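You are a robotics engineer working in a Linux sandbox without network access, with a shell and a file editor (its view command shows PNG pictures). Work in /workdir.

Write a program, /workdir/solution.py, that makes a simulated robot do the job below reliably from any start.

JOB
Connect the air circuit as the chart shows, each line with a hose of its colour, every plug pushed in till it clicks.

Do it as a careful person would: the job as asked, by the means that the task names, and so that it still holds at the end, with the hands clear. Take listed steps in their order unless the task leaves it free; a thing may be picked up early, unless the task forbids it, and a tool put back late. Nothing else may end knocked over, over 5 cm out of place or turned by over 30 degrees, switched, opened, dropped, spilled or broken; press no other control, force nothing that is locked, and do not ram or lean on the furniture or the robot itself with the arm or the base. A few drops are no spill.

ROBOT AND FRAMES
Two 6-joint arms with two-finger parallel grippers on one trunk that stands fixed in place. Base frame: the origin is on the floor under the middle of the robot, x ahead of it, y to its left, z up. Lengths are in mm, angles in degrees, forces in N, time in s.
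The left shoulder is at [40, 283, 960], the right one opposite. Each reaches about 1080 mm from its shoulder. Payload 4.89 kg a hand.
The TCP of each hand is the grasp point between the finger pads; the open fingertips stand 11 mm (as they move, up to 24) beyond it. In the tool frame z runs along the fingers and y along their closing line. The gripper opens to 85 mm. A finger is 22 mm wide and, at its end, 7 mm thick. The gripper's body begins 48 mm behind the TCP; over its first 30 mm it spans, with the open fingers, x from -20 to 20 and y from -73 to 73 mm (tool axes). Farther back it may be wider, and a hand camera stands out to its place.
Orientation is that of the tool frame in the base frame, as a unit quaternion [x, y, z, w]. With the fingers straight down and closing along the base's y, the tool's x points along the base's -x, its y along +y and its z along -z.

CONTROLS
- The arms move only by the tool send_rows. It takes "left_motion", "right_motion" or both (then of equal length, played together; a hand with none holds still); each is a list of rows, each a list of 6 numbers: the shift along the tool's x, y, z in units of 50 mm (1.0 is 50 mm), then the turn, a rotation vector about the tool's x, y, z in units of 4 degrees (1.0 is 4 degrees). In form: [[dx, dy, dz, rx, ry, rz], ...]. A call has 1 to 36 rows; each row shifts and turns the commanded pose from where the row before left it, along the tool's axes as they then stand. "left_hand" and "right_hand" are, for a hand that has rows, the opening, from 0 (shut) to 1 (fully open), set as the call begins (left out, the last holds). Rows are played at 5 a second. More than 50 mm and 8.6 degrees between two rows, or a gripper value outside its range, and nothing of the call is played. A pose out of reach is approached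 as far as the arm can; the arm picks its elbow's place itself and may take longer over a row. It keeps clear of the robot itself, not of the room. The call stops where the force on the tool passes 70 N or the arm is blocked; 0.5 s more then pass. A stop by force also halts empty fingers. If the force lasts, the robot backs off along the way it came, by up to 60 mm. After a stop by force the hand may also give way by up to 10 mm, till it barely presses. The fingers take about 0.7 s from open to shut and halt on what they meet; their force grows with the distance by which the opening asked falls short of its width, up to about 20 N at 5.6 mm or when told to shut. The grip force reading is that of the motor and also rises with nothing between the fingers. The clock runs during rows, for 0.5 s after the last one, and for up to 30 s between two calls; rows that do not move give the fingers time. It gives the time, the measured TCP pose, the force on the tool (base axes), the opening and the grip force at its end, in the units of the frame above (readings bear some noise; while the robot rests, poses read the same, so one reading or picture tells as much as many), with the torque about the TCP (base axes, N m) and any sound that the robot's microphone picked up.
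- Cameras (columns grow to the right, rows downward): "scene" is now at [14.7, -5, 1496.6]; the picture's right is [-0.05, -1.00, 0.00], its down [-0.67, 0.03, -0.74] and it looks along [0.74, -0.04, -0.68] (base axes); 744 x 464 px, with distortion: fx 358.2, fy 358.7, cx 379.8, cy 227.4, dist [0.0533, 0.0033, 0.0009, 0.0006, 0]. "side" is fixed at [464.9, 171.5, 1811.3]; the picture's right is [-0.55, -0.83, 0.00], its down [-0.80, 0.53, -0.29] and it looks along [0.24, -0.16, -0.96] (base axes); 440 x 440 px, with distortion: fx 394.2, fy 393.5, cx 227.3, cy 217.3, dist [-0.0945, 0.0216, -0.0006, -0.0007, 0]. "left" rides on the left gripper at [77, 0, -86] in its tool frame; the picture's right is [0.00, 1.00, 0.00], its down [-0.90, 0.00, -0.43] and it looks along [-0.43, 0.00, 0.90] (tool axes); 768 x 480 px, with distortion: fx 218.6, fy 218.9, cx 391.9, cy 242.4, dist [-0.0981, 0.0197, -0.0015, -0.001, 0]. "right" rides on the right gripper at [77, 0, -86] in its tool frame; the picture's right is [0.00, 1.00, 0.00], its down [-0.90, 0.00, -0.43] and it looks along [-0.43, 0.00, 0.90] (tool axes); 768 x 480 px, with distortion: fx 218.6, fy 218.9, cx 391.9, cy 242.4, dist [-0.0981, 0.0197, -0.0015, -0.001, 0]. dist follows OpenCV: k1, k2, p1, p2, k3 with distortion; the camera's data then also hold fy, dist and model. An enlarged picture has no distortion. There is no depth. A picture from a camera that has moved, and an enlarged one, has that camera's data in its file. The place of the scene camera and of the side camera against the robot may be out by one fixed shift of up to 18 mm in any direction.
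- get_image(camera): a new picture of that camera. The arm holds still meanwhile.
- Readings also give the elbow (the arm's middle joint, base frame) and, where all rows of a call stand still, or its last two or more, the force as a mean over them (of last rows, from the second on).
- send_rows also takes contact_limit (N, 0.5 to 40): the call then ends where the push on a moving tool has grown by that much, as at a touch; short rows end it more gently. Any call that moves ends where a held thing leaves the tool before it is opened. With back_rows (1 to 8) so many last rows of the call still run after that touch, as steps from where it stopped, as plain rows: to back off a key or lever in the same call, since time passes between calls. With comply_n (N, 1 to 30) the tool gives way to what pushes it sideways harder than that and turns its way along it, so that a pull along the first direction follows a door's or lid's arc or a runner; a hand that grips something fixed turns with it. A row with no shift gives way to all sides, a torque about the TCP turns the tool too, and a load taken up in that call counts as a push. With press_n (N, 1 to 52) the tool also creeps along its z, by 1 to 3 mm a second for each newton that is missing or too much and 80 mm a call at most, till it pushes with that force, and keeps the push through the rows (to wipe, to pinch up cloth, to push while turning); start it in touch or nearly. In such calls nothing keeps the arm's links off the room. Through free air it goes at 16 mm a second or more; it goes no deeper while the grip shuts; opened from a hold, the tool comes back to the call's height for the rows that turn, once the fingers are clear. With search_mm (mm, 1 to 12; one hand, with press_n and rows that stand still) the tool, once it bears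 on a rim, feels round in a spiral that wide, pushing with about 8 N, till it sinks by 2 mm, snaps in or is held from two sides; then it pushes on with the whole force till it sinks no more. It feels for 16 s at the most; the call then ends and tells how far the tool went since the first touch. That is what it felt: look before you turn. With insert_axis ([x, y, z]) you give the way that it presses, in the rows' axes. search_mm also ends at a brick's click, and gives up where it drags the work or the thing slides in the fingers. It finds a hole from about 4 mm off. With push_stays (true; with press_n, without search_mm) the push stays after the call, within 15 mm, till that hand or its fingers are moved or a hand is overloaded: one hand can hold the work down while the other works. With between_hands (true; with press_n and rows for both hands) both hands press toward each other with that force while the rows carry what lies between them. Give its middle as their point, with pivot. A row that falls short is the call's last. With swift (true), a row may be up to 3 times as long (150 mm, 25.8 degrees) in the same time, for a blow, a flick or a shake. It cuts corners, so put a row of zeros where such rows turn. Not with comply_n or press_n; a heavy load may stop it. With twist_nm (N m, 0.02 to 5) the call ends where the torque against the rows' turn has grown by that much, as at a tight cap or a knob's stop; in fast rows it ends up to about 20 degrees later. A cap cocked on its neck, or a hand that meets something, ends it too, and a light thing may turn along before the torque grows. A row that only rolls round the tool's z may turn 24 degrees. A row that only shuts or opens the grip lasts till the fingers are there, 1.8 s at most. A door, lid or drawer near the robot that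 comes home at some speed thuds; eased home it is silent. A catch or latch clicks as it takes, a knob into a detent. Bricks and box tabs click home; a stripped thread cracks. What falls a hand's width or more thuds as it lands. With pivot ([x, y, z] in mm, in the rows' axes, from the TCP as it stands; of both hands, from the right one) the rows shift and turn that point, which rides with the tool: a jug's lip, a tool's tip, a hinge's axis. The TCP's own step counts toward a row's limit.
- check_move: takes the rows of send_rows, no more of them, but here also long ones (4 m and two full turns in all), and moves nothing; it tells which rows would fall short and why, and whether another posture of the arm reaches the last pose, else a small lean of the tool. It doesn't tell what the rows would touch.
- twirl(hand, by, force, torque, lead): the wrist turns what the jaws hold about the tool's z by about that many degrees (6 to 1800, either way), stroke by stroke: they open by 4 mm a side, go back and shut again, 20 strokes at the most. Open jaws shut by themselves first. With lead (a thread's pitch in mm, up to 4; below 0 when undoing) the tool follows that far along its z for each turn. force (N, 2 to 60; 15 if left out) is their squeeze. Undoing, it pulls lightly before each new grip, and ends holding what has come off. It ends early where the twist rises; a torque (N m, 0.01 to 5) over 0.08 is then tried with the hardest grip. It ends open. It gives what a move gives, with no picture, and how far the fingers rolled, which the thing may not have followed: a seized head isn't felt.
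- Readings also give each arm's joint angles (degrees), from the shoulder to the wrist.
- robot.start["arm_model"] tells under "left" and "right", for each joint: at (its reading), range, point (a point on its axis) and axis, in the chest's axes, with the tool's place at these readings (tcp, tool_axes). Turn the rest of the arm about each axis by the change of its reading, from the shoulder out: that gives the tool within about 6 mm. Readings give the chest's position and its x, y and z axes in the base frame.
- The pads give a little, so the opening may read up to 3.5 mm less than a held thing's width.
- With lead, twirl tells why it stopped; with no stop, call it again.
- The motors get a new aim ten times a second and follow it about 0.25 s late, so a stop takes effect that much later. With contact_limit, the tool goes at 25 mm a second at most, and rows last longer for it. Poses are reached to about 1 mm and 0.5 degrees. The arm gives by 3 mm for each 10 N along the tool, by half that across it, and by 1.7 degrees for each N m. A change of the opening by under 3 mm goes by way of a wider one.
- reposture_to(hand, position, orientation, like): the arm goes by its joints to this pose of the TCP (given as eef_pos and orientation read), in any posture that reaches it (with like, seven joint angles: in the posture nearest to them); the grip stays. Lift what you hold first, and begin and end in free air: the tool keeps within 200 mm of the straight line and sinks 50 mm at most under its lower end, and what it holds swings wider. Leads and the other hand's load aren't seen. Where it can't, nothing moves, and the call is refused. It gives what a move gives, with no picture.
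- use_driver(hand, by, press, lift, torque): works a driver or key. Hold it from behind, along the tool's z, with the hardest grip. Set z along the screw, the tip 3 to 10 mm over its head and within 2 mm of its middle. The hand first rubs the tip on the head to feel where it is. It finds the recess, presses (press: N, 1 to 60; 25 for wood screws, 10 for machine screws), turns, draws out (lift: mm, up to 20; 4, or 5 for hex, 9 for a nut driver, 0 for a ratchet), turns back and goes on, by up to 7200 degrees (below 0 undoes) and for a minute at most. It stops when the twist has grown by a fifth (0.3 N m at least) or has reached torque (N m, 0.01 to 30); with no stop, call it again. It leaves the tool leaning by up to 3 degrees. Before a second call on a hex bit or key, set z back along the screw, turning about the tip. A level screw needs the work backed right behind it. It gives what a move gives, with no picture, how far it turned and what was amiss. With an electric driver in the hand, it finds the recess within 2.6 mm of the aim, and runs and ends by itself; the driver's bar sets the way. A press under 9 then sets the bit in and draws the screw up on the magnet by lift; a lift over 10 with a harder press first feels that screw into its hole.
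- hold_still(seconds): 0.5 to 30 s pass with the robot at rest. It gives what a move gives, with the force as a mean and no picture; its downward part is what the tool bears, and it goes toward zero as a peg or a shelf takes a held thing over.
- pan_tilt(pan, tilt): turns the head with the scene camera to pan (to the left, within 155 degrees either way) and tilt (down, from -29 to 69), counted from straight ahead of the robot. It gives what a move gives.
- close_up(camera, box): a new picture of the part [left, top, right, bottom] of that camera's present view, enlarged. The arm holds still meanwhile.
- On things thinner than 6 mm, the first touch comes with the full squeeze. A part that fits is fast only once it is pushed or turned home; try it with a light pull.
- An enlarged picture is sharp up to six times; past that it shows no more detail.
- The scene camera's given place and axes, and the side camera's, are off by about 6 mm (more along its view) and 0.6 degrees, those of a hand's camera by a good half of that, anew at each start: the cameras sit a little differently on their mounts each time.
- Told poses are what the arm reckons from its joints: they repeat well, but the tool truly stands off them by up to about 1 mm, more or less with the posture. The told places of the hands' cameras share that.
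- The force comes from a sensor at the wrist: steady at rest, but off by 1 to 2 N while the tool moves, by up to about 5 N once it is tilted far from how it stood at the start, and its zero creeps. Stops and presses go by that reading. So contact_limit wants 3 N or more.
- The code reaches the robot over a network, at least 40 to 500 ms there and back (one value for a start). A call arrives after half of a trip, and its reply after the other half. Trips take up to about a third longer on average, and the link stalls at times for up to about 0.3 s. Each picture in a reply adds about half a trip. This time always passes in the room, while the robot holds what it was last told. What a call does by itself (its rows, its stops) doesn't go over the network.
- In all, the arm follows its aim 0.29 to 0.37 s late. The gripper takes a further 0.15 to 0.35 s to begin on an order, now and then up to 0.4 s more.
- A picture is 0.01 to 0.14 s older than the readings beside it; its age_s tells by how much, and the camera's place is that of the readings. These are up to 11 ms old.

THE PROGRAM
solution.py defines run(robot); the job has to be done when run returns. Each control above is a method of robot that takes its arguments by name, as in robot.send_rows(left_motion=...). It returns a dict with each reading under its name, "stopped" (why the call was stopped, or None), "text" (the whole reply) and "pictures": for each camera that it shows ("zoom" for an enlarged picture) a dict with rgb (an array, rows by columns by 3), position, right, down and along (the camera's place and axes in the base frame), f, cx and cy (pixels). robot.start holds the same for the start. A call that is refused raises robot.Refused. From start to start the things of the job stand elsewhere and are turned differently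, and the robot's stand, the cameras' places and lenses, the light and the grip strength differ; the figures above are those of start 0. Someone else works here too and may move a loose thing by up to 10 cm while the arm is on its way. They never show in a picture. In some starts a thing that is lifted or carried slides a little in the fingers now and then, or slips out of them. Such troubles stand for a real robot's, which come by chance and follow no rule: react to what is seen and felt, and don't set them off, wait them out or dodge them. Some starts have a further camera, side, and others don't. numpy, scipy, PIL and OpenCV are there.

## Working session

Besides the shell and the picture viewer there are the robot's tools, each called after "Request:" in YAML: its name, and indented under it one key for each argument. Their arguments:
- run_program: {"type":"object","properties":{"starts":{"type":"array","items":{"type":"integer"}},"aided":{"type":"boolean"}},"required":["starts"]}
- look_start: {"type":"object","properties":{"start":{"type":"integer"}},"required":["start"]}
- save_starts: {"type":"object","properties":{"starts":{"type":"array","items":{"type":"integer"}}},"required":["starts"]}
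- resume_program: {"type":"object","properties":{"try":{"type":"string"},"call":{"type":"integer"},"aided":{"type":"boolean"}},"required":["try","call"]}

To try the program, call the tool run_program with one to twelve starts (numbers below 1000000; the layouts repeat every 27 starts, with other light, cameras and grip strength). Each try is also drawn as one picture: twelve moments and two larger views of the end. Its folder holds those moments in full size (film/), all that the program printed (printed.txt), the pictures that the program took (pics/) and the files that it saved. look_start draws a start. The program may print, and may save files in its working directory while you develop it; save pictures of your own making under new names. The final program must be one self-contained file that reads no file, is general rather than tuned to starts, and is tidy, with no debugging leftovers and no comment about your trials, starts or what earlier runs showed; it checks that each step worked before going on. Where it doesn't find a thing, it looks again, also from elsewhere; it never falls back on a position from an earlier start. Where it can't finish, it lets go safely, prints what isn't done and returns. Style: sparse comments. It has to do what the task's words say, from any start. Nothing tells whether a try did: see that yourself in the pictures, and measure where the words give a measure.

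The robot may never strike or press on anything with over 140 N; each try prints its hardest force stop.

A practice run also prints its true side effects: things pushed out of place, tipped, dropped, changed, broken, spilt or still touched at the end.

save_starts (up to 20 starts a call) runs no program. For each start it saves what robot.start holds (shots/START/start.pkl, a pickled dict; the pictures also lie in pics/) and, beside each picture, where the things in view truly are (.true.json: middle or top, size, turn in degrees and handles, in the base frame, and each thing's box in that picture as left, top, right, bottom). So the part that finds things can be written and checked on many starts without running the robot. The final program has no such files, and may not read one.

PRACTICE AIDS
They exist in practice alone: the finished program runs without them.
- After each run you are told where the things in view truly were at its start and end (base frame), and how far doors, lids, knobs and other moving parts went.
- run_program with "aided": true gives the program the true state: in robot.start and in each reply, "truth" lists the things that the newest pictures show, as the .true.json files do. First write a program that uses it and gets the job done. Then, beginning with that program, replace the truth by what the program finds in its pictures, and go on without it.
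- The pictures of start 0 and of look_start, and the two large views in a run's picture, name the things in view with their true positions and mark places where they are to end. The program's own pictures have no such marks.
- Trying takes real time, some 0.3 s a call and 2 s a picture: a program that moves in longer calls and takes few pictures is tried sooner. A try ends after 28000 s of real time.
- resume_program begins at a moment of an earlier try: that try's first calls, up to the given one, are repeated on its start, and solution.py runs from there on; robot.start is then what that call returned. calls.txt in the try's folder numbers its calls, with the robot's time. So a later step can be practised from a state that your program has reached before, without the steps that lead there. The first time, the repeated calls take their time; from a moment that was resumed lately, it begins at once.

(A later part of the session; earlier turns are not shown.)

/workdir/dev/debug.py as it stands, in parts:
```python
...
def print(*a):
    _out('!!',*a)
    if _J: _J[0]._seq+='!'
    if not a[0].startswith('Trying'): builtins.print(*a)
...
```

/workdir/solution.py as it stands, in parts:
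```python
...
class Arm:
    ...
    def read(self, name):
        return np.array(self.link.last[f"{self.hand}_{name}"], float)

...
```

Request:
run_program:
  starts: [783000,801903,820807,839709,858610,877512,896414,915315,934218,953119,972021,990924]

```text
start 783000: the program ran to its end; ended at 720 s after 301 calls; force stops 0; side effects: none; picture: runs/020_start783000/film.png
truly, at the start (base frame, mm): air hose middle [772.0, -179.0, 744.0]; hose plug middle [825.0, -13.0, 747.0], turned -19.0 degrees; hose plug middle [719.0, -344.0, 747.0], turned 163.0 degrees; air hose middle [768.0, 283.0, 745.0]; hose plug middle [778.0, 455.0, 747.0], turned 1.0 degrees; hose plug middle [728.0, 115.0, 748.0], turned 158.0 degrees; air hose middle [794.0, 195.0, 745.0]; hose plug middle [872.0, 350.0, 747.0], turned -21.0 degrees; hose plug middle [694.0, 55.0, 747.0], turned 138.0 degrees; air hose middle [763.0, 43.0, 744.0]; hose plug middle [728.0, 213.0, 747.0], turned 10.0 degrees; hose plug middle [817.0, -121.0, 747.0], turned -157.0 degrees; air hose middle [730.0, -259.0, 744.0]; hose plug middle [713.0, -86.0, 747.0], turned 5.0 degrees; hose plug middle [745.0, -432.0, 747.0], turned -175.0 degrees
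truly, at the end (base frame, mm): air hose middle [752.0, 15.0, 768.0]; hose plug middle [842.0, 80.0, 778.0], turned 90.0 degrees; hose plug middle [842.0, -50.0, 778.0], turned 90.0 degrees; air hose middle [751.0, 185.0, 776.0]; hose plug middle [843.0, 250.0, 778.0], turned 90.0 degrees; hose plug middle [843.0, 120.0, 778.0], turned 90.0 degrees; air hose middle [768.0, 99.0, 775.0]; hose plug middle [843.0, 210.0, 778.0], turned -90.0 degrees; hose plug middle [842.0, -10.0, 778.0], turned -90.0 degrees; air hose middle [760.0, -226.0, 770.0]; hose plug middle [842.0, -130.0, 778.0], turned -90.0 degrees; hose plug middle [842.0, -320.0, 778.0], turned -90.0 degrees; air hose middle [752.0, -155.0, 766.0]; hose plug middle [842.0, -90.0, 778.0], turned -90.0 degrees; hose plug middle [842.0, -220.0, 778.0], turned -90.0 degrees

start 801903: the program ran to its end; ended at 920 s after 353 calls; force stops 0; side effects: none; picture: runs/020_start801903/film.png
truly, at the start (base frame, mm): air hose middle [704.0, -279.0, 744.0]; hose plug middle [698.0, -106.0, 749.0], turned -1.0 degrees; hose plug middle [699.0, -452.0, 747.0], turned 178.0 degrees; air hose middle [654.0, 139.0, 744.0]; hose plug middle [669.0, 312.0, 747.0], turned -4.0 degrees; hose plug middle [642.0, -34.0, 747.0], turned 176.0 degrees; air hose middle [854.0, 313.0, 744.0]; hose plug middle [889.0, 483.0, 747.0], turned -12.0 degrees; hose plug middle [816.0, 143.0, 747.0], turned 168.0 degrees; air hose middle [734.0, 150.0, 744.0]; hose plug middle [719.0, 318.0, 747.0], turned -6.0 degrees; hose plug middle [813.0, 2.0, 747.0], turned -141.0 degrees; air hose middle [709.0, -123.0, 744.0]; hose plug middle [667.0, 45.0, 747.0], turned 10.0 degrees; hose plug middle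 [760.0, -289.0, 747.0], turned -162.0 degrees
truly, at the end (base frame, mm): air hose middle [752.0, 64.0, 768.0]; hose plug middle [843.0, 130.0, 778.0], turned -90.0 degrees; hose plug middle [842.0, 0.0, 778.0], turned -90.0 degrees; air hose middle [752.0, 234.0, 768.0]; hose plug middle [843.0, 300.0, 778.0], turned -90.0 degrees; hose plug middle [843.0, 170.0, 778.0], turned -90.0 degrees; air hose middle [769.0, 149.0, 769.0]; hose plug middle [842.0, 259.0, 778.0], turned -89.0 degrees; hose plug middle [842.0, 40.0, 778.0], turned -91.0 degrees; air hose middle [751.0, -105.0, 772.0]; hose plug middle [842.0, -40.0, 778.0], turned -90.0 degrees; hose plug middle [842.0, -170.0, 779.0], turned -91.0 degrees; air hose middle [759.0, -176.0, 771.0]; hose plug middle [842.0, -80.0, 778.0], turned 91.0 degrees; hose plug middle [842.0, -270.0, 778.0], turned 90.0 degrees

start 820807: the program ran to its end; ended at 958 s after 373 calls; force stops 0; side effects: none; picture: runs/020_start820807/film.png
truly, at the start (base frame, mm): air hose middle [789.0, -380.0, 744.0]; hose plug middle [785.0, -206.0, 747.0], turned 1.0 degrees; hose plug middle [789.0, -553.0, 747.0], turned -179.0 degrees; air hose middle [695.0, 108.0, 744.0]; hose plug middle [678.0, 280.0, 747.0], turned 6.0 degrees; hose plug middle [714.0, -65.0, 747.0], turned -174.0 degrees; air hose middle [789.0, 236.0, 744.0]; hose plug middle [761.0, 407.0, 747.0], turned 10.0 degrees; hose plug middle [815.0, 65.0, 747.0], turned -169.0 degrees; air hose middle [812.0, 122.0, 744.0]; hose plug middle [837.0, 293.0, 747.0], turned -8.0 degrees; hose plug middle [790.0, -50.0, 747.0], turned 172.0 degrees; air hose middle [711.0, -291.0, 744.0]; hose plug middle [753.0, -123.0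, 747.0], turned -14.0 degrees; hose plug middle [667.0, -459.0, 747.0], turned 166.0 degrees
truly, at the end (base frame, mm): air hose middle [752.0, 14.0, 772.0]; hose plug middle [843.0, 80.0, 778.0], turned -90.0 degrees; hose plug middle [842.0, -51.0, 779.0], turned -89.0 degrees; air hose middle [752.0, 184.0, 764.0]; hose plug middle [843.0, 250.0, 778.0], turned -90.0 degrees; hose plug middle [842.0, 120.0, 778.0], turned -90.0 degrees; air hose middle [768.0, 100.0, 770.0]; hose plug middle [843.0, 209.0, 778.0], turned -89.0 degrees; hose plug middle [842.0, -10.0, 778.0], turned -91.0 degrees; air hose middle [759.0, -226.0, 771.0]; hose plug middle [842.0, -131.0, 778.0], turned -89.0 degrees; hose plug middle [842.0, -320.0, 778.0], turned -90.0 degrees; air hose middle [752.0, -155.0, 767.0]; hose plug middle [842.0, -90.0, 778.0], turned -90.0 degrees; hose plug middle [842.0, -220.0, 778.0], turned -90.0 degrees

start 839709: the program ran to its end; ended at 773 s after 336 calls; force stops 0; side effects: none; picture: runs/020_start839709/film.png
truly, at the start (base frame, mm): air hose middle [793.0, -285.0, 745.0]; hose plug middle [812.0, -113.0, 747.0], turned -10.0 degrees; hose plug middle [792.0, -458.0, 747.0], turned -178.0 degrees; air hose middle [639.0, 162.0, 744.0]; hose plug middle [611.0, 333.0, 747.0], turned 10.0 degrees; hose plug middle [669.0, -9.0, 747.0], turned -170.0 degrees; air hose middle [751.0, 322.0, 744.0]; hose plug middle [753.0, 495.0, 747.0], turned -1.0 degrees; hose plug middle [745.0, 149.0, 747.0], turned 179.0 degrees; air hose middle [831.0, 192.0, 744.0]; hose plug middle [838.0, 366.0, 747.0], turned -2.0 degrees; hose plug middle [827.0, 19.0, 747.0], turned 178.0 degrees; air hose middle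 [830.0, -243.0, 744.0]; hose plug middle [789.0, -75.0, 747.0], turned 9.0 degrees; hose plug middle [868.0, -412.0, 747.0], turned -168.0 degrees
truly, at the end (base frame, mm): air hose middle [752.0, 284.0, 768.0]; hose plug middle [843.0, 350.0, 778.0], turned -90.0 degrees; hose plug middle [843.0, 220.0, 778.0], turned -90.0 degrees; air hose middle [752.0, 114.0, 768.0]; hose plug middle [843.0, 180.0, 778.0], turned -90.0 degrees; hose plug middle [843.0, 50.0, 778.0], turned -90.0 degrees; air hose middle [769.0, 199.0, 768.0]; hose plug middle [843.0, 310.0, 778.0], turned -90.0 degrees; hose plug middle [843.0, 90.0, 778.0], turned -90.0 degrees; air hose middle [751.0, -55.0, 774.0]; hose plug middle [842.0, 10.0, 778.0], turned 90.0 degrees; hose plug middle [842.0, -120.0, 778.0], turned 90.0 degrees; air hose middle [761.0, -125.0, 768.0]; hose plug middle [842.0, -30.0, 778.0], turned -90.0 degrees; hose plug middle [842.0, -220.0, 778.0], turned -89.0 degrees

start 858610: the program ran to its end; ended at 1100 s after 409 calls; force stops 0; side effects: none; picture: runs/020_start858610/film.png
truly, at the start (base frame, mm): air hose middle [794.0, -278.0, 746.0]; hose plug middle [828.0, -108.0, 747.0], turned 167.0 degrees; hose plug middle [786.0, -451.0, 747.0], turned -1.0 degrees; air hose middle [754.0, 346.0, 744.0]; hose plug middle [726.0, 517.0, 747.0], turned 10.0 degrees; hose plug middle [785.0, 175.0, 747.0], turned -170.0 degrees; air hose middle [822.0, 207.0, 744.0]; hose plug middle [806.0, 380.0, 747.0], turned 5.0 degrees; hose plug middle [834.0, 34.0, 747.0], turned -175.0 degrees; air hose middle [653.0, 229.0, 744.0]; hose plug middle [629.0, 401.0, 747.0], turned 9.0 degrees; hose plug middle [681.0, 57.0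, 747.0], turned -171.0 degrees; air hose middle [769.0, -162.0, 746.0]; hose plug middle [752.0, 9.0, 747.0], turned -3.0 degrees; hose plug middle [819.0, -327.0, 748.0], turned -157.0 degrees
truly, at the end (base frame, mm): air hose middle [753.0, 114.0, 769.0]; hose plug middle [842.0, 180.0, 779.0], turned -92.0 degrees; hose plug middle [842.0, 50.0, 778.0], turned -91.0 degrees; air hose middle [752.0, 284.0, 768.0]; hose plug middle [843.0, 350.0, 778.0], turned -90.0 degrees; hose plug middle [843.0, 220.0, 778.0], turned -90.0 degrees; air hose middle [769.0, 201.0, 768.0]; hose plug middle [843.0, 310.0, 778.0], turned -90.0 degrees; hose plug middle [842.0, 90.0, 778.0], turned -90.0 degrees; air hose middle [754.0, -63.0, 765.0]; hose plug middle [842.0, 9.0, 778.0], turned -89.0 degrees; hose plug middle [842.0, -120.0, 778.0], turned -90.0 degrees; air hose middle [761.0, -125.0, 772.0]; hose plug middle [842.0, -30.0, 778.0], turned -89.0 degrees; hose plug middle [842.0, -220.0, 778.0], turned -90.0 degrees

start 877512: the program ran to its end; ended at 838 s after 347 calls; force stops 0; side effects: none; picture: runs/020_start877512/film.png
truly, at the start (base frame, mm): air hose middle [768.0, -275.0, 744.0]; hose plug middle [706.0, -113.0, 747.0], turned 18.0 degrees; hose plug middle [830.0, -437.0, 747.0], turned -160.0 degrees; air hose middle [616.0, 132.0, 744.0]; hose plug middle [629.0, 305.0, 747.0], turned -4.0 degrees; hose plug middle [606.0, -41.0, 747.0], turned 176.0 degrees; air hose middle [801.0, 108.0, 744.0]; hose plug middle [776.0, 280.0, 747.0], turned 8.0 degrees; hose plug middle [823.0, -64.0, 747.0], turned -172.0 degrees; air hose middle [731.0, 273.0, 744.0]; hose plug middle [690.0, 442.0, 747.0], turned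 14.0 degrees; hose plug middle [776.0, 106.0, 747.0], turned -166.0 degrees; air hose middle [777.0, -286.0, 746.0]; hose plug middle [782.0, -113.0, 747.0], turned 3.0 degrees; hose plug middle [751.0, -457.0, 747.0], turned 167.0 degrees
truly, at the end (base frame, mm): air hose middle [752.0, 235.0, 769.0]; hose plug middle [843.0, 300.0, 778.0], turned -90.0 degrees; hose plug middle [842.0, 170.0, 778.0], turned -91.0 degrees; air hose middle [751.0, 64.0, 770.0]; hose plug middle [842.0, 130.0, 778.0], turned -90.0 degrees; hose plug middle [842.0, 0.0, 778.0], turned -90.0 degrees; air hose middle [768.0, 150.0, 770.0]; hose plug middle [842.0, 259.0, 778.0], turned -89.0 degrees; hose plug middle [842.0, 40.0, 778.0], turned -91.0 degrees; air hose middle [760.0, -175.0, 771.0]; hose plug middle [842.0, -80.0, 778.0], turned -90.0 degrees; hose plug middle [842.0, -270.0, 778.0], turned -90.0 degrees; air hose middle [753.0, -105.0, 766.0]; hose plug middle [842.0, -40.0, 778.0], turned -90.0 degrees; hose plug middle [842.0, -170.0, 778.0], turned -90.0 degrees

start 896414: the program ran to its end; ended at 950 s after 388 calls; force stops 0; side effects: none; picture: runs/020_start896414/film.png
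truly, at the start (base frame, mm): air hose middle [700.0, -220.0, 744.0]; hose plug middle [680.0, -48.0, 747.0], turned 1.0 degrees; hose plug middle [717.0, -392.0, 747.0], turned 179.0 degrees; air hose middle [695.0, 310.0, 744.0]; hose plug middle [675.0, 482.0, 747.0], turned 8.0 degrees; hose plug middle [707.0, 137.0, 747.0], turned 180.0 degrees; air hose middle [789.0, 101.0, 745.0]; hose plug middle [802.0, 274.0, 747.0], turned -9.0 degrees; hose plug middle [802.0, -71.0, 747.0], turned -172.0 degrees; air hose middle [746.0, 214.0, 744.0]; hose plug middle [783.0, 383.0, 747.0], turned -11.0 degrees; hose plug middle [711.0, 44.0, 747.0], turned 168.0 degrees; air hose middle [735.0, -239.0, 746.0]; hose plug middle [757.0, -72.0, 747.0], turned 6.0 degrees; hose plug middle [650.0, -385.0, 747.0], turned 141.0 degrees
truly, at the end (base frame, mm): air hose middle [753.0, 64.0, 765.0]; hose plug middle [843.0, 130.0, 778.0], turned -90.0 degrees; hose plug middle [842.0, 0.0, 778.0], turned -90.0 degrees; air hose middle [752.0, 233.0, 766.0]; hose plug middle [843.0, 300.0, 778.0], turned -90.0 degrees; hose plug middle [842.0, 170.0, 778.0], turned -90.0 degrees; air hose middle [770.0, 149.0, 775.0]; hose plug middle [843.0, 260.0, 778.0], turned -90.0 degrees; hose plug middle [842.0, 40.0, 778.0], turned -90.0 degrees; air hose middle [760.0, -175.0, 770.0]; hose plug middle [842.0, -80.0, 778.0], turned -90.0 degrees; hose plug middle [842.0, -270.0, 778.0], turned -91.0 degrees; air hose middle [752.0, -106.0, 765.0]; hose plug middle [842.0, -40.0, 778.0], turned -90.0 degrees; hose plug middle [842.0, -170.0, 778.0], turned -90.0 degrees
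Trying anew, since the hose is held back.

start 915315: the program ran to its end; ended at 887 s after 372 calls; force stops 0; side effects: none; picture: runs/020_start915315/film.png
truly, at the start (base frame, mm): air hose middle [818.0, -241.0, 744.0]; hose plug middle [792.0, -69.0, 747.0], turned 8.0 degrees; hose plug middle [841.0, -413.0, 747.0], turned -172.0 degrees; air hose middle [693.0, 316.0, 744.0]; hose plug middle [737.0, 484.0, 747.0], turned -14.0 degrees; hose plug middle [653.0, 147.0, 747.0], turned 166.0 degrees; air hose middle [775.0, 199.0, 744.0]; hose plug middle [764.0, 372.0, 747.0], turned 3.0 degrees; hose plug middle [784.0, 25.0, 747.0], turned -177.0 degrees; air hose middle [809.0, 281.0, 744.0]; hose plug middle [827.0, 453.0, 747.0], turned -5.0 degrees; hose plug middle [795.0, 108.0, 747.0], turned 175.0 degrees; air hose middle [735.0, -217.0, 744.0]; hose plug middle [720.0, -44.0, 747.0], turned 4.0 degrees; hose plug middle [747.0, -390.0, 747.0], turned -176.0 degrees
truly, at the end (base frame, mm): air hose middle [752.0, 63.0, 766.0]; hose plug middle [842.0, 130.0, 778.0], turned -90.0 degrees; hose plug middle [842.0, 0.0, 778.0], turned -90.0 degrees; air hose middle [752.0, 230.0, 764.0]; hose plug middle [842.0, 299.0, 777.0], turned -89.0 degrees; hose plug middle [842.0, 170.0, 778.0], turned -90.0 degrees; air hose middle [768.0, 150.0, 771.0]; hose plug middle [842.0, 259.0, 778.0], turned -90.0 degrees; hose plug middle [842.0, 40.0, 778.0], turned -90.0 degrees; air hose middle [760.0, -175.0, 773.0]; hose plug middle [842.0, -80.0, 778.0], turned 91.0 degrees; hose plug middle [842.0, -270.0, 778.0], turned 90.0 degrees; air hose middle [752.0, -105.0, 768.0]; hose plug middle [842.0, -40.0, 778.0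], turned -90.0 degrees; hose plug middle [842.0, -170.0, 778.0], turned -90.0 degrees

start 934218: the program ran to its end; ended at 1015 s after 407 calls; force stops 0; side effects: none; picture: runs/020_start934218/film.png
truly, at the start (base frame, mm): air hose middle [816.0, -265.0, 744.0]; hose plug middle [829.0, -92.0, 747.0], turned -5.0 degrees; hose plug middle [799.0, -438.0, 747.0], turned 175.0 degrees; air hose middle [671.0, 151.0, 744.0]; hose plug middle [659.0, 324.0, 747.0], turned 4.0 degrees; hose plug middle [686.0, -22.0, 747.0], turned -176.0 degrees; air hose middle [800.0, 219.0, 744.0]; hose plug middle [813.0, 392.0, 747.0], turned -5.0 degrees; hose plug middle [784.0, 46.0, 747.0], turned 175.0 degrees; air hose middle [833.0, 305.0, 744.0]; hose plug middle [832.0, 478.0, 747.0], turned 1.0 degrees; hose plug middle [837.0, 131.0, 747.0], turned -179.0 degrees; air hose middle [684.0, -214.0, 744.0]; hose plug middle [634.0, -48.0, 747.0], turned 16.0 degrees; hose plug middle [731.0, -381.0, 747.0], turned -164.0 degrees
truly, at the end (base frame, mm): air hose middle [752.0, 234.0, 770.0]; hose plug middle [843.0, 300.0, 778.0], turned -90.0 degrees; hose plug middle [843.0, 170.0, 778.0], turned -90.0 degrees; air hose middle [752.0, 63.0, 766.0]; hose plug middle [842.0, 130.0, 778.0], turned -90.0 degrees; hose plug middle [842.0, 0.0, 778.0], turned -90.0 degrees; air hose middle [768.0, 150.0, 771.0]; hose plug middle [842.0, 260.0, 778.0], turned -90.0 degrees; hose plug middle [842.0, 40.0, 778.0], turned -90.0 degrees; air hose middle [760.0, -176.0, 776.0]; hose plug middle [842.0, -80.0, 778.0], turned 90.0 degrees; hose plug middle [842.0, -270.0, 778.0], turned 90.0 degrees; air hose middle [752.0, -105.0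, 768.0]; hose plug middle [842.0, -40.0, 778.0], turned -90.0 degrees; hose plug middle [842.0, -170.0, 778.0], turned -90.0 degrees

start 953119: the program ran to its end; ended at 751 s after 314 calls; force stops 0; side effects: none; picture: runs/020_start953119/film.png
truly, at the start (base frame, mm): air hose middle [769.0, -270.0, 746.0]; hose plug middle [848.0, -117.0, 748.0], turned -37.0 degrees; hose plug middle [721.0, -436.0, 747.0], turned 170.0 degrees; air hose middle [630.0, 281.0, 744.0]; hose plug middle [632.0, 454.0, 747.0], turned 0.0 degrees; hose plug middle [630.0, 107.0, 747.0], turned 180.0 degrees; air hose middle [794.0, 278.0, 744.0]; hose plug middle [760.0, 447.0, 747.0], turned 3.0 degrees; hose plug middle [824.0, 108.0, 747.0], turned -175.0 degrees; air hose middle [788.0, 250.0, 746.0]; hose plug middle [849.0, 413.0, 747.0], turned -17.0 degrees; hose plug middle [731.0, 86.0, 747.0], turned 161.0 degrees; air hose middle [800.0, -244.0, 744.0]; hose plug middle [757.0, -77.0, 747.0], turned 13.0 degrees; hose plug middle [830.0, -415.0, 747.0], turned -172.0 degrees
truly, at the end (base frame, mm): air hose middle [752.0, 284.0, 769.0]; hose plug middle [843.0, 350.0, 778.0], turned -90.0 degrees; hose plug middle [843.0, 220.0, 778.0], turned -90.0 degrees; air hose middle [752.0, 114.0, 768.0]; hose plug middle [843.0, 180.0, 778.0], turned -90.0 degrees; hose plug middle [842.0, 50.0, 778.0], turned -90.0 degrees; air hose middle [769.0, 199.0, 769.0]; hose plug middle [842.0, 309.0, 778.0], turned -89.0 degrees; hose plug middle [843.0, 90.0, 778.0], turned -90.0 degrees; air hose middle [752.0, -55.0, 769.0]; hose plug middle [842.0, 10.0, 777.0], turned -89.0 degrees; hose plug middle [842.0, -120.0, 778.0], turned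 -89.0 degrees; air hose middle [761.0, -125.0, 768.0]; hose plug middle [842.0, -30.0, 778.0], turned -90.0 degrees; hose plug middle [842.0, -220.0, 778.0], turned -90.0 degrees

start 972021: the program ran to its end; ended at 975 s after 397 calls; force stops 0; side effects: none; picture: runs/020_start972021/film.png
truly, at the start (base frame, mm): air hose middle [742.0, -177.0, 744.0]; hose plug middle [687.0, -13.0, 747.0], turned 17.0 degrees; hose plug middle [792.0, -343.0, 747.0], turned -163.0 degrees; air hose middle [713.0, 354.0, 744.0]; hose plug middle [701.0, 528.0, 747.0], turned 4.0 degrees; hose plug middle [728.0, 182.0, 747.0], turned -176.0 degrees; air hose middle [764.0, 269.0, 744.0]; hose plug middle [772.0, 442.0, 747.0], turned -3.0 degrees; hose plug middle [754.0, 96.0, 747.0], turned 177.0 degrees; air hose middle [803.0, 371.0, 744.0]; hose plug middle [782.0, 543.0, 747.0], turned 8.0 degrees; hose plug middle [828.0, 199.0, 747.0], turned -172.0 degrees; air hose middle [776.0, -98.0, 745.0]; hose plug middle [826.0, 68.0, 747.0], turned -17.0 degrees; hose plug middle [712.0, -260.0, 748.0], turned 155.0 degrees
truly, at the end (base frame, mm): air hose middle [752.0, 113.0, 766.0]; hose plug middle [842.0, 180.0, 778.0], turned -90.0 degrees; hose plug middle [842.0, 50.0, 778.0], turned -90.0 degrees; air hose middle [752.0, 288.0, 767.0]; hose plug middle [843.0, 350.0, 778.0], turned -90.0 degrees; hose plug middle [843.0, 220.0, 778.0], turned -90.0 degrees; air hose middle [769.0, 199.0, 767.0]; hose plug middle [843.0, 309.0, 778.0], turned -89.0 degrees; hose plug middle [843.0, 90.0, 778.0], turned -90.0 degrees; air hose middle [751.0, -56.0, 769.0]; hose plug middle [843.0, 10.0, 778.0], turned -90.0 degrees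; hose plug middle [842.0, -120.0, 778.0], turned -90.0 degrees; air hose middle [761.0, -125.0, 767.0]; hose plug middle [842.0, -30.0, 778.0], turned -90.0 degrees; hose plug middle [842.0, -220.0, 778.0], turned -90.0 degrees

start 990924: the program ran to its end; ended at 829 s after 312 calls; force stops 0; side effects: none; picture: runs/020_start990924/film.png
truly, at the start (base frame, mm): air hose middle [862.0, -258.0, 745.0]; hose plug middle [856.0, -85.0, 747.0], turned -5.0 degrees; hose plug middle [889.0, -429.0, 747.0], turned -166.0 degrees; air hose middle [664.0, 45.0, 744.0]; hose plug middle [669.0, 219.0, 747.0], turned -1.0 degrees; hose plug middle [663.0, -128.0, 747.0], turned 179.0 degrees; air hose middle [825.0, 186.0, 744.0]; hose plug middle [850.0, 357.0, 747.0], turned -9.0 degrees; hose plug middle [798.0, 14.0, 747.0], turned 171.0 degrees; air hose middle [722.0, 110.0, 744.0]; hose plug middle [730.0, 283.0, 747.0], turned -2.0 degrees; hose plug middle [717.0, -64.0, 747.0], turned 178.0 degrees; air hose middle [835.0, -339.0, 744.0]; hose plug middle [783.0, -174.0, 747.0], turned 14.0 degrees; hose plug middle [895.0, -503.0, 747.0], turned -159.0 degrees
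truly, at the end (base frame, mm): air hose middle [801.0, -36.0, 771.0]; hose plug middle [893.0, 30.0, 778.0], turned -90.0 degrees; hose plug middle [892.0, -100.0, 778.0], turned -91.0 degrees; air hose middle [802.0, 134.0, 768.0]; hose plug middle [893.0, 200.0, 778.0], turned -90.0 degrees; hose plug middle [893.0, 70.0, 778.0], turned -90.0 degrees; air hose middle [819.0, 49.0, 768.0]; hose plug middle [893.0, 160.0, 778.0], turned -90.0 degrees; hose plug middle [892.0, -60.0, 778.0], turned -90.0 degrees; air hose middle [802.0, -206.0, 768.0]; hose plug middle [892.0, -140.0, 778.0], turned -90.0 degrees; hose plug middle [892.0, -270.0, 778.0], turned -90.0 degrees; air hose middle [811.0, -274.0, 768.0]; hose plug middle [892.0, -180.0, 778.0], turned -90.0 degrees; hose plug middle [892.0, -370.0, 778.0], turned -91.0 degrees
```

```bash
cd /workdir && wc -l solution.py && ls runs | tail -20 && python3 -c "import ast;ast.parse(open('solution.py').read());print('ok')" && grep -n "open(\|imwrite\|np.load\|pickle\|truth" solution.py
```

```text
1790 solution.py
019_start594016
019_start618317
019_start642620
019_start666925
019_start691200
019_start715512
019_start739810
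019_start764114
020_start783000
020_start801903
020_start820807
020_start839709
020_start858610
020_start877512
020_start896414
020_start915315
020_start934218
020_start953119
020_start972021
020_start990924
ok
```

View /workdir/runs/020_start896414/film.png

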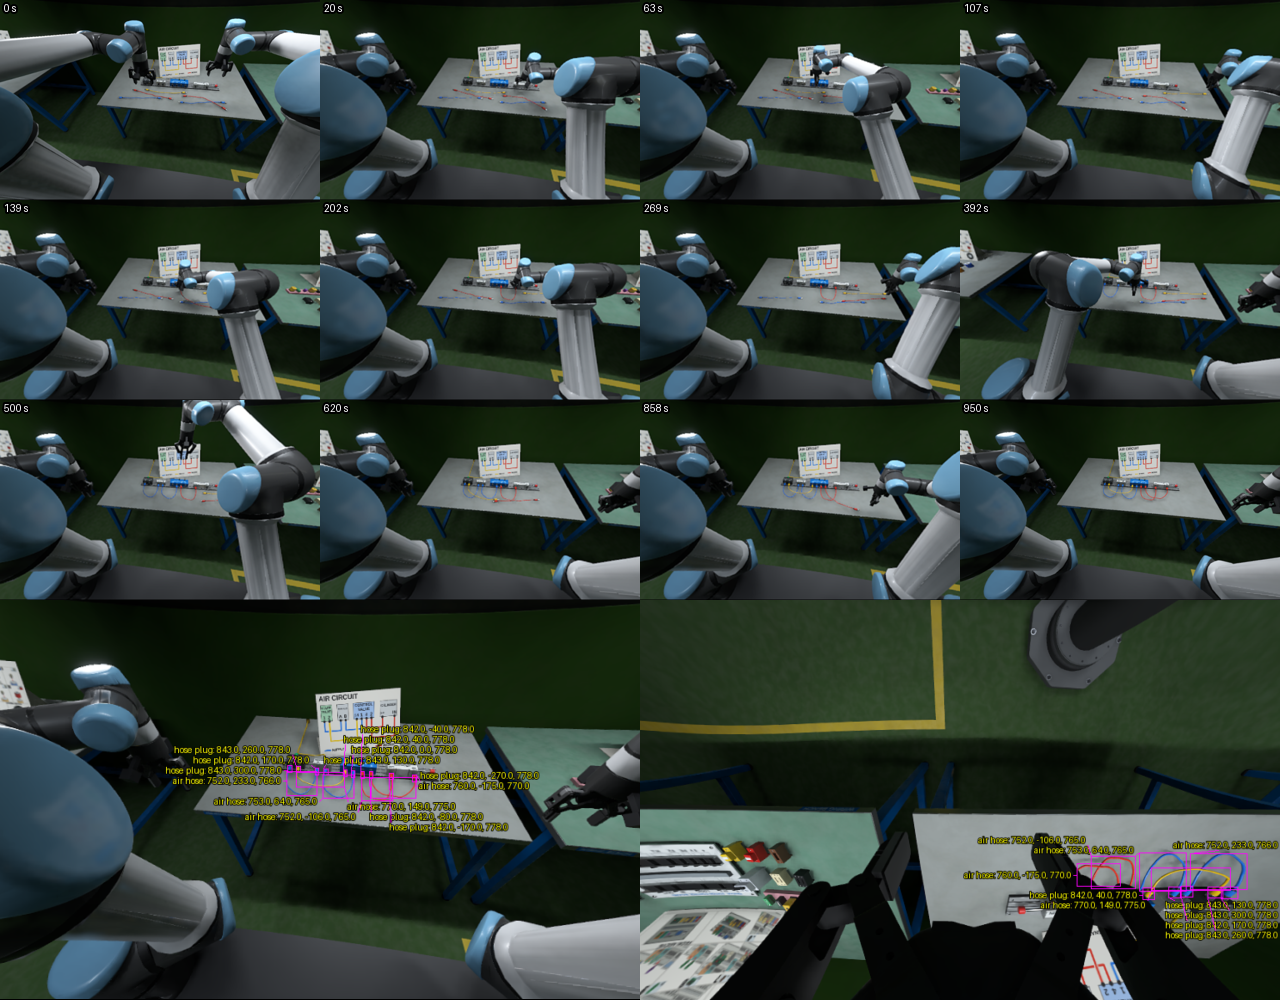

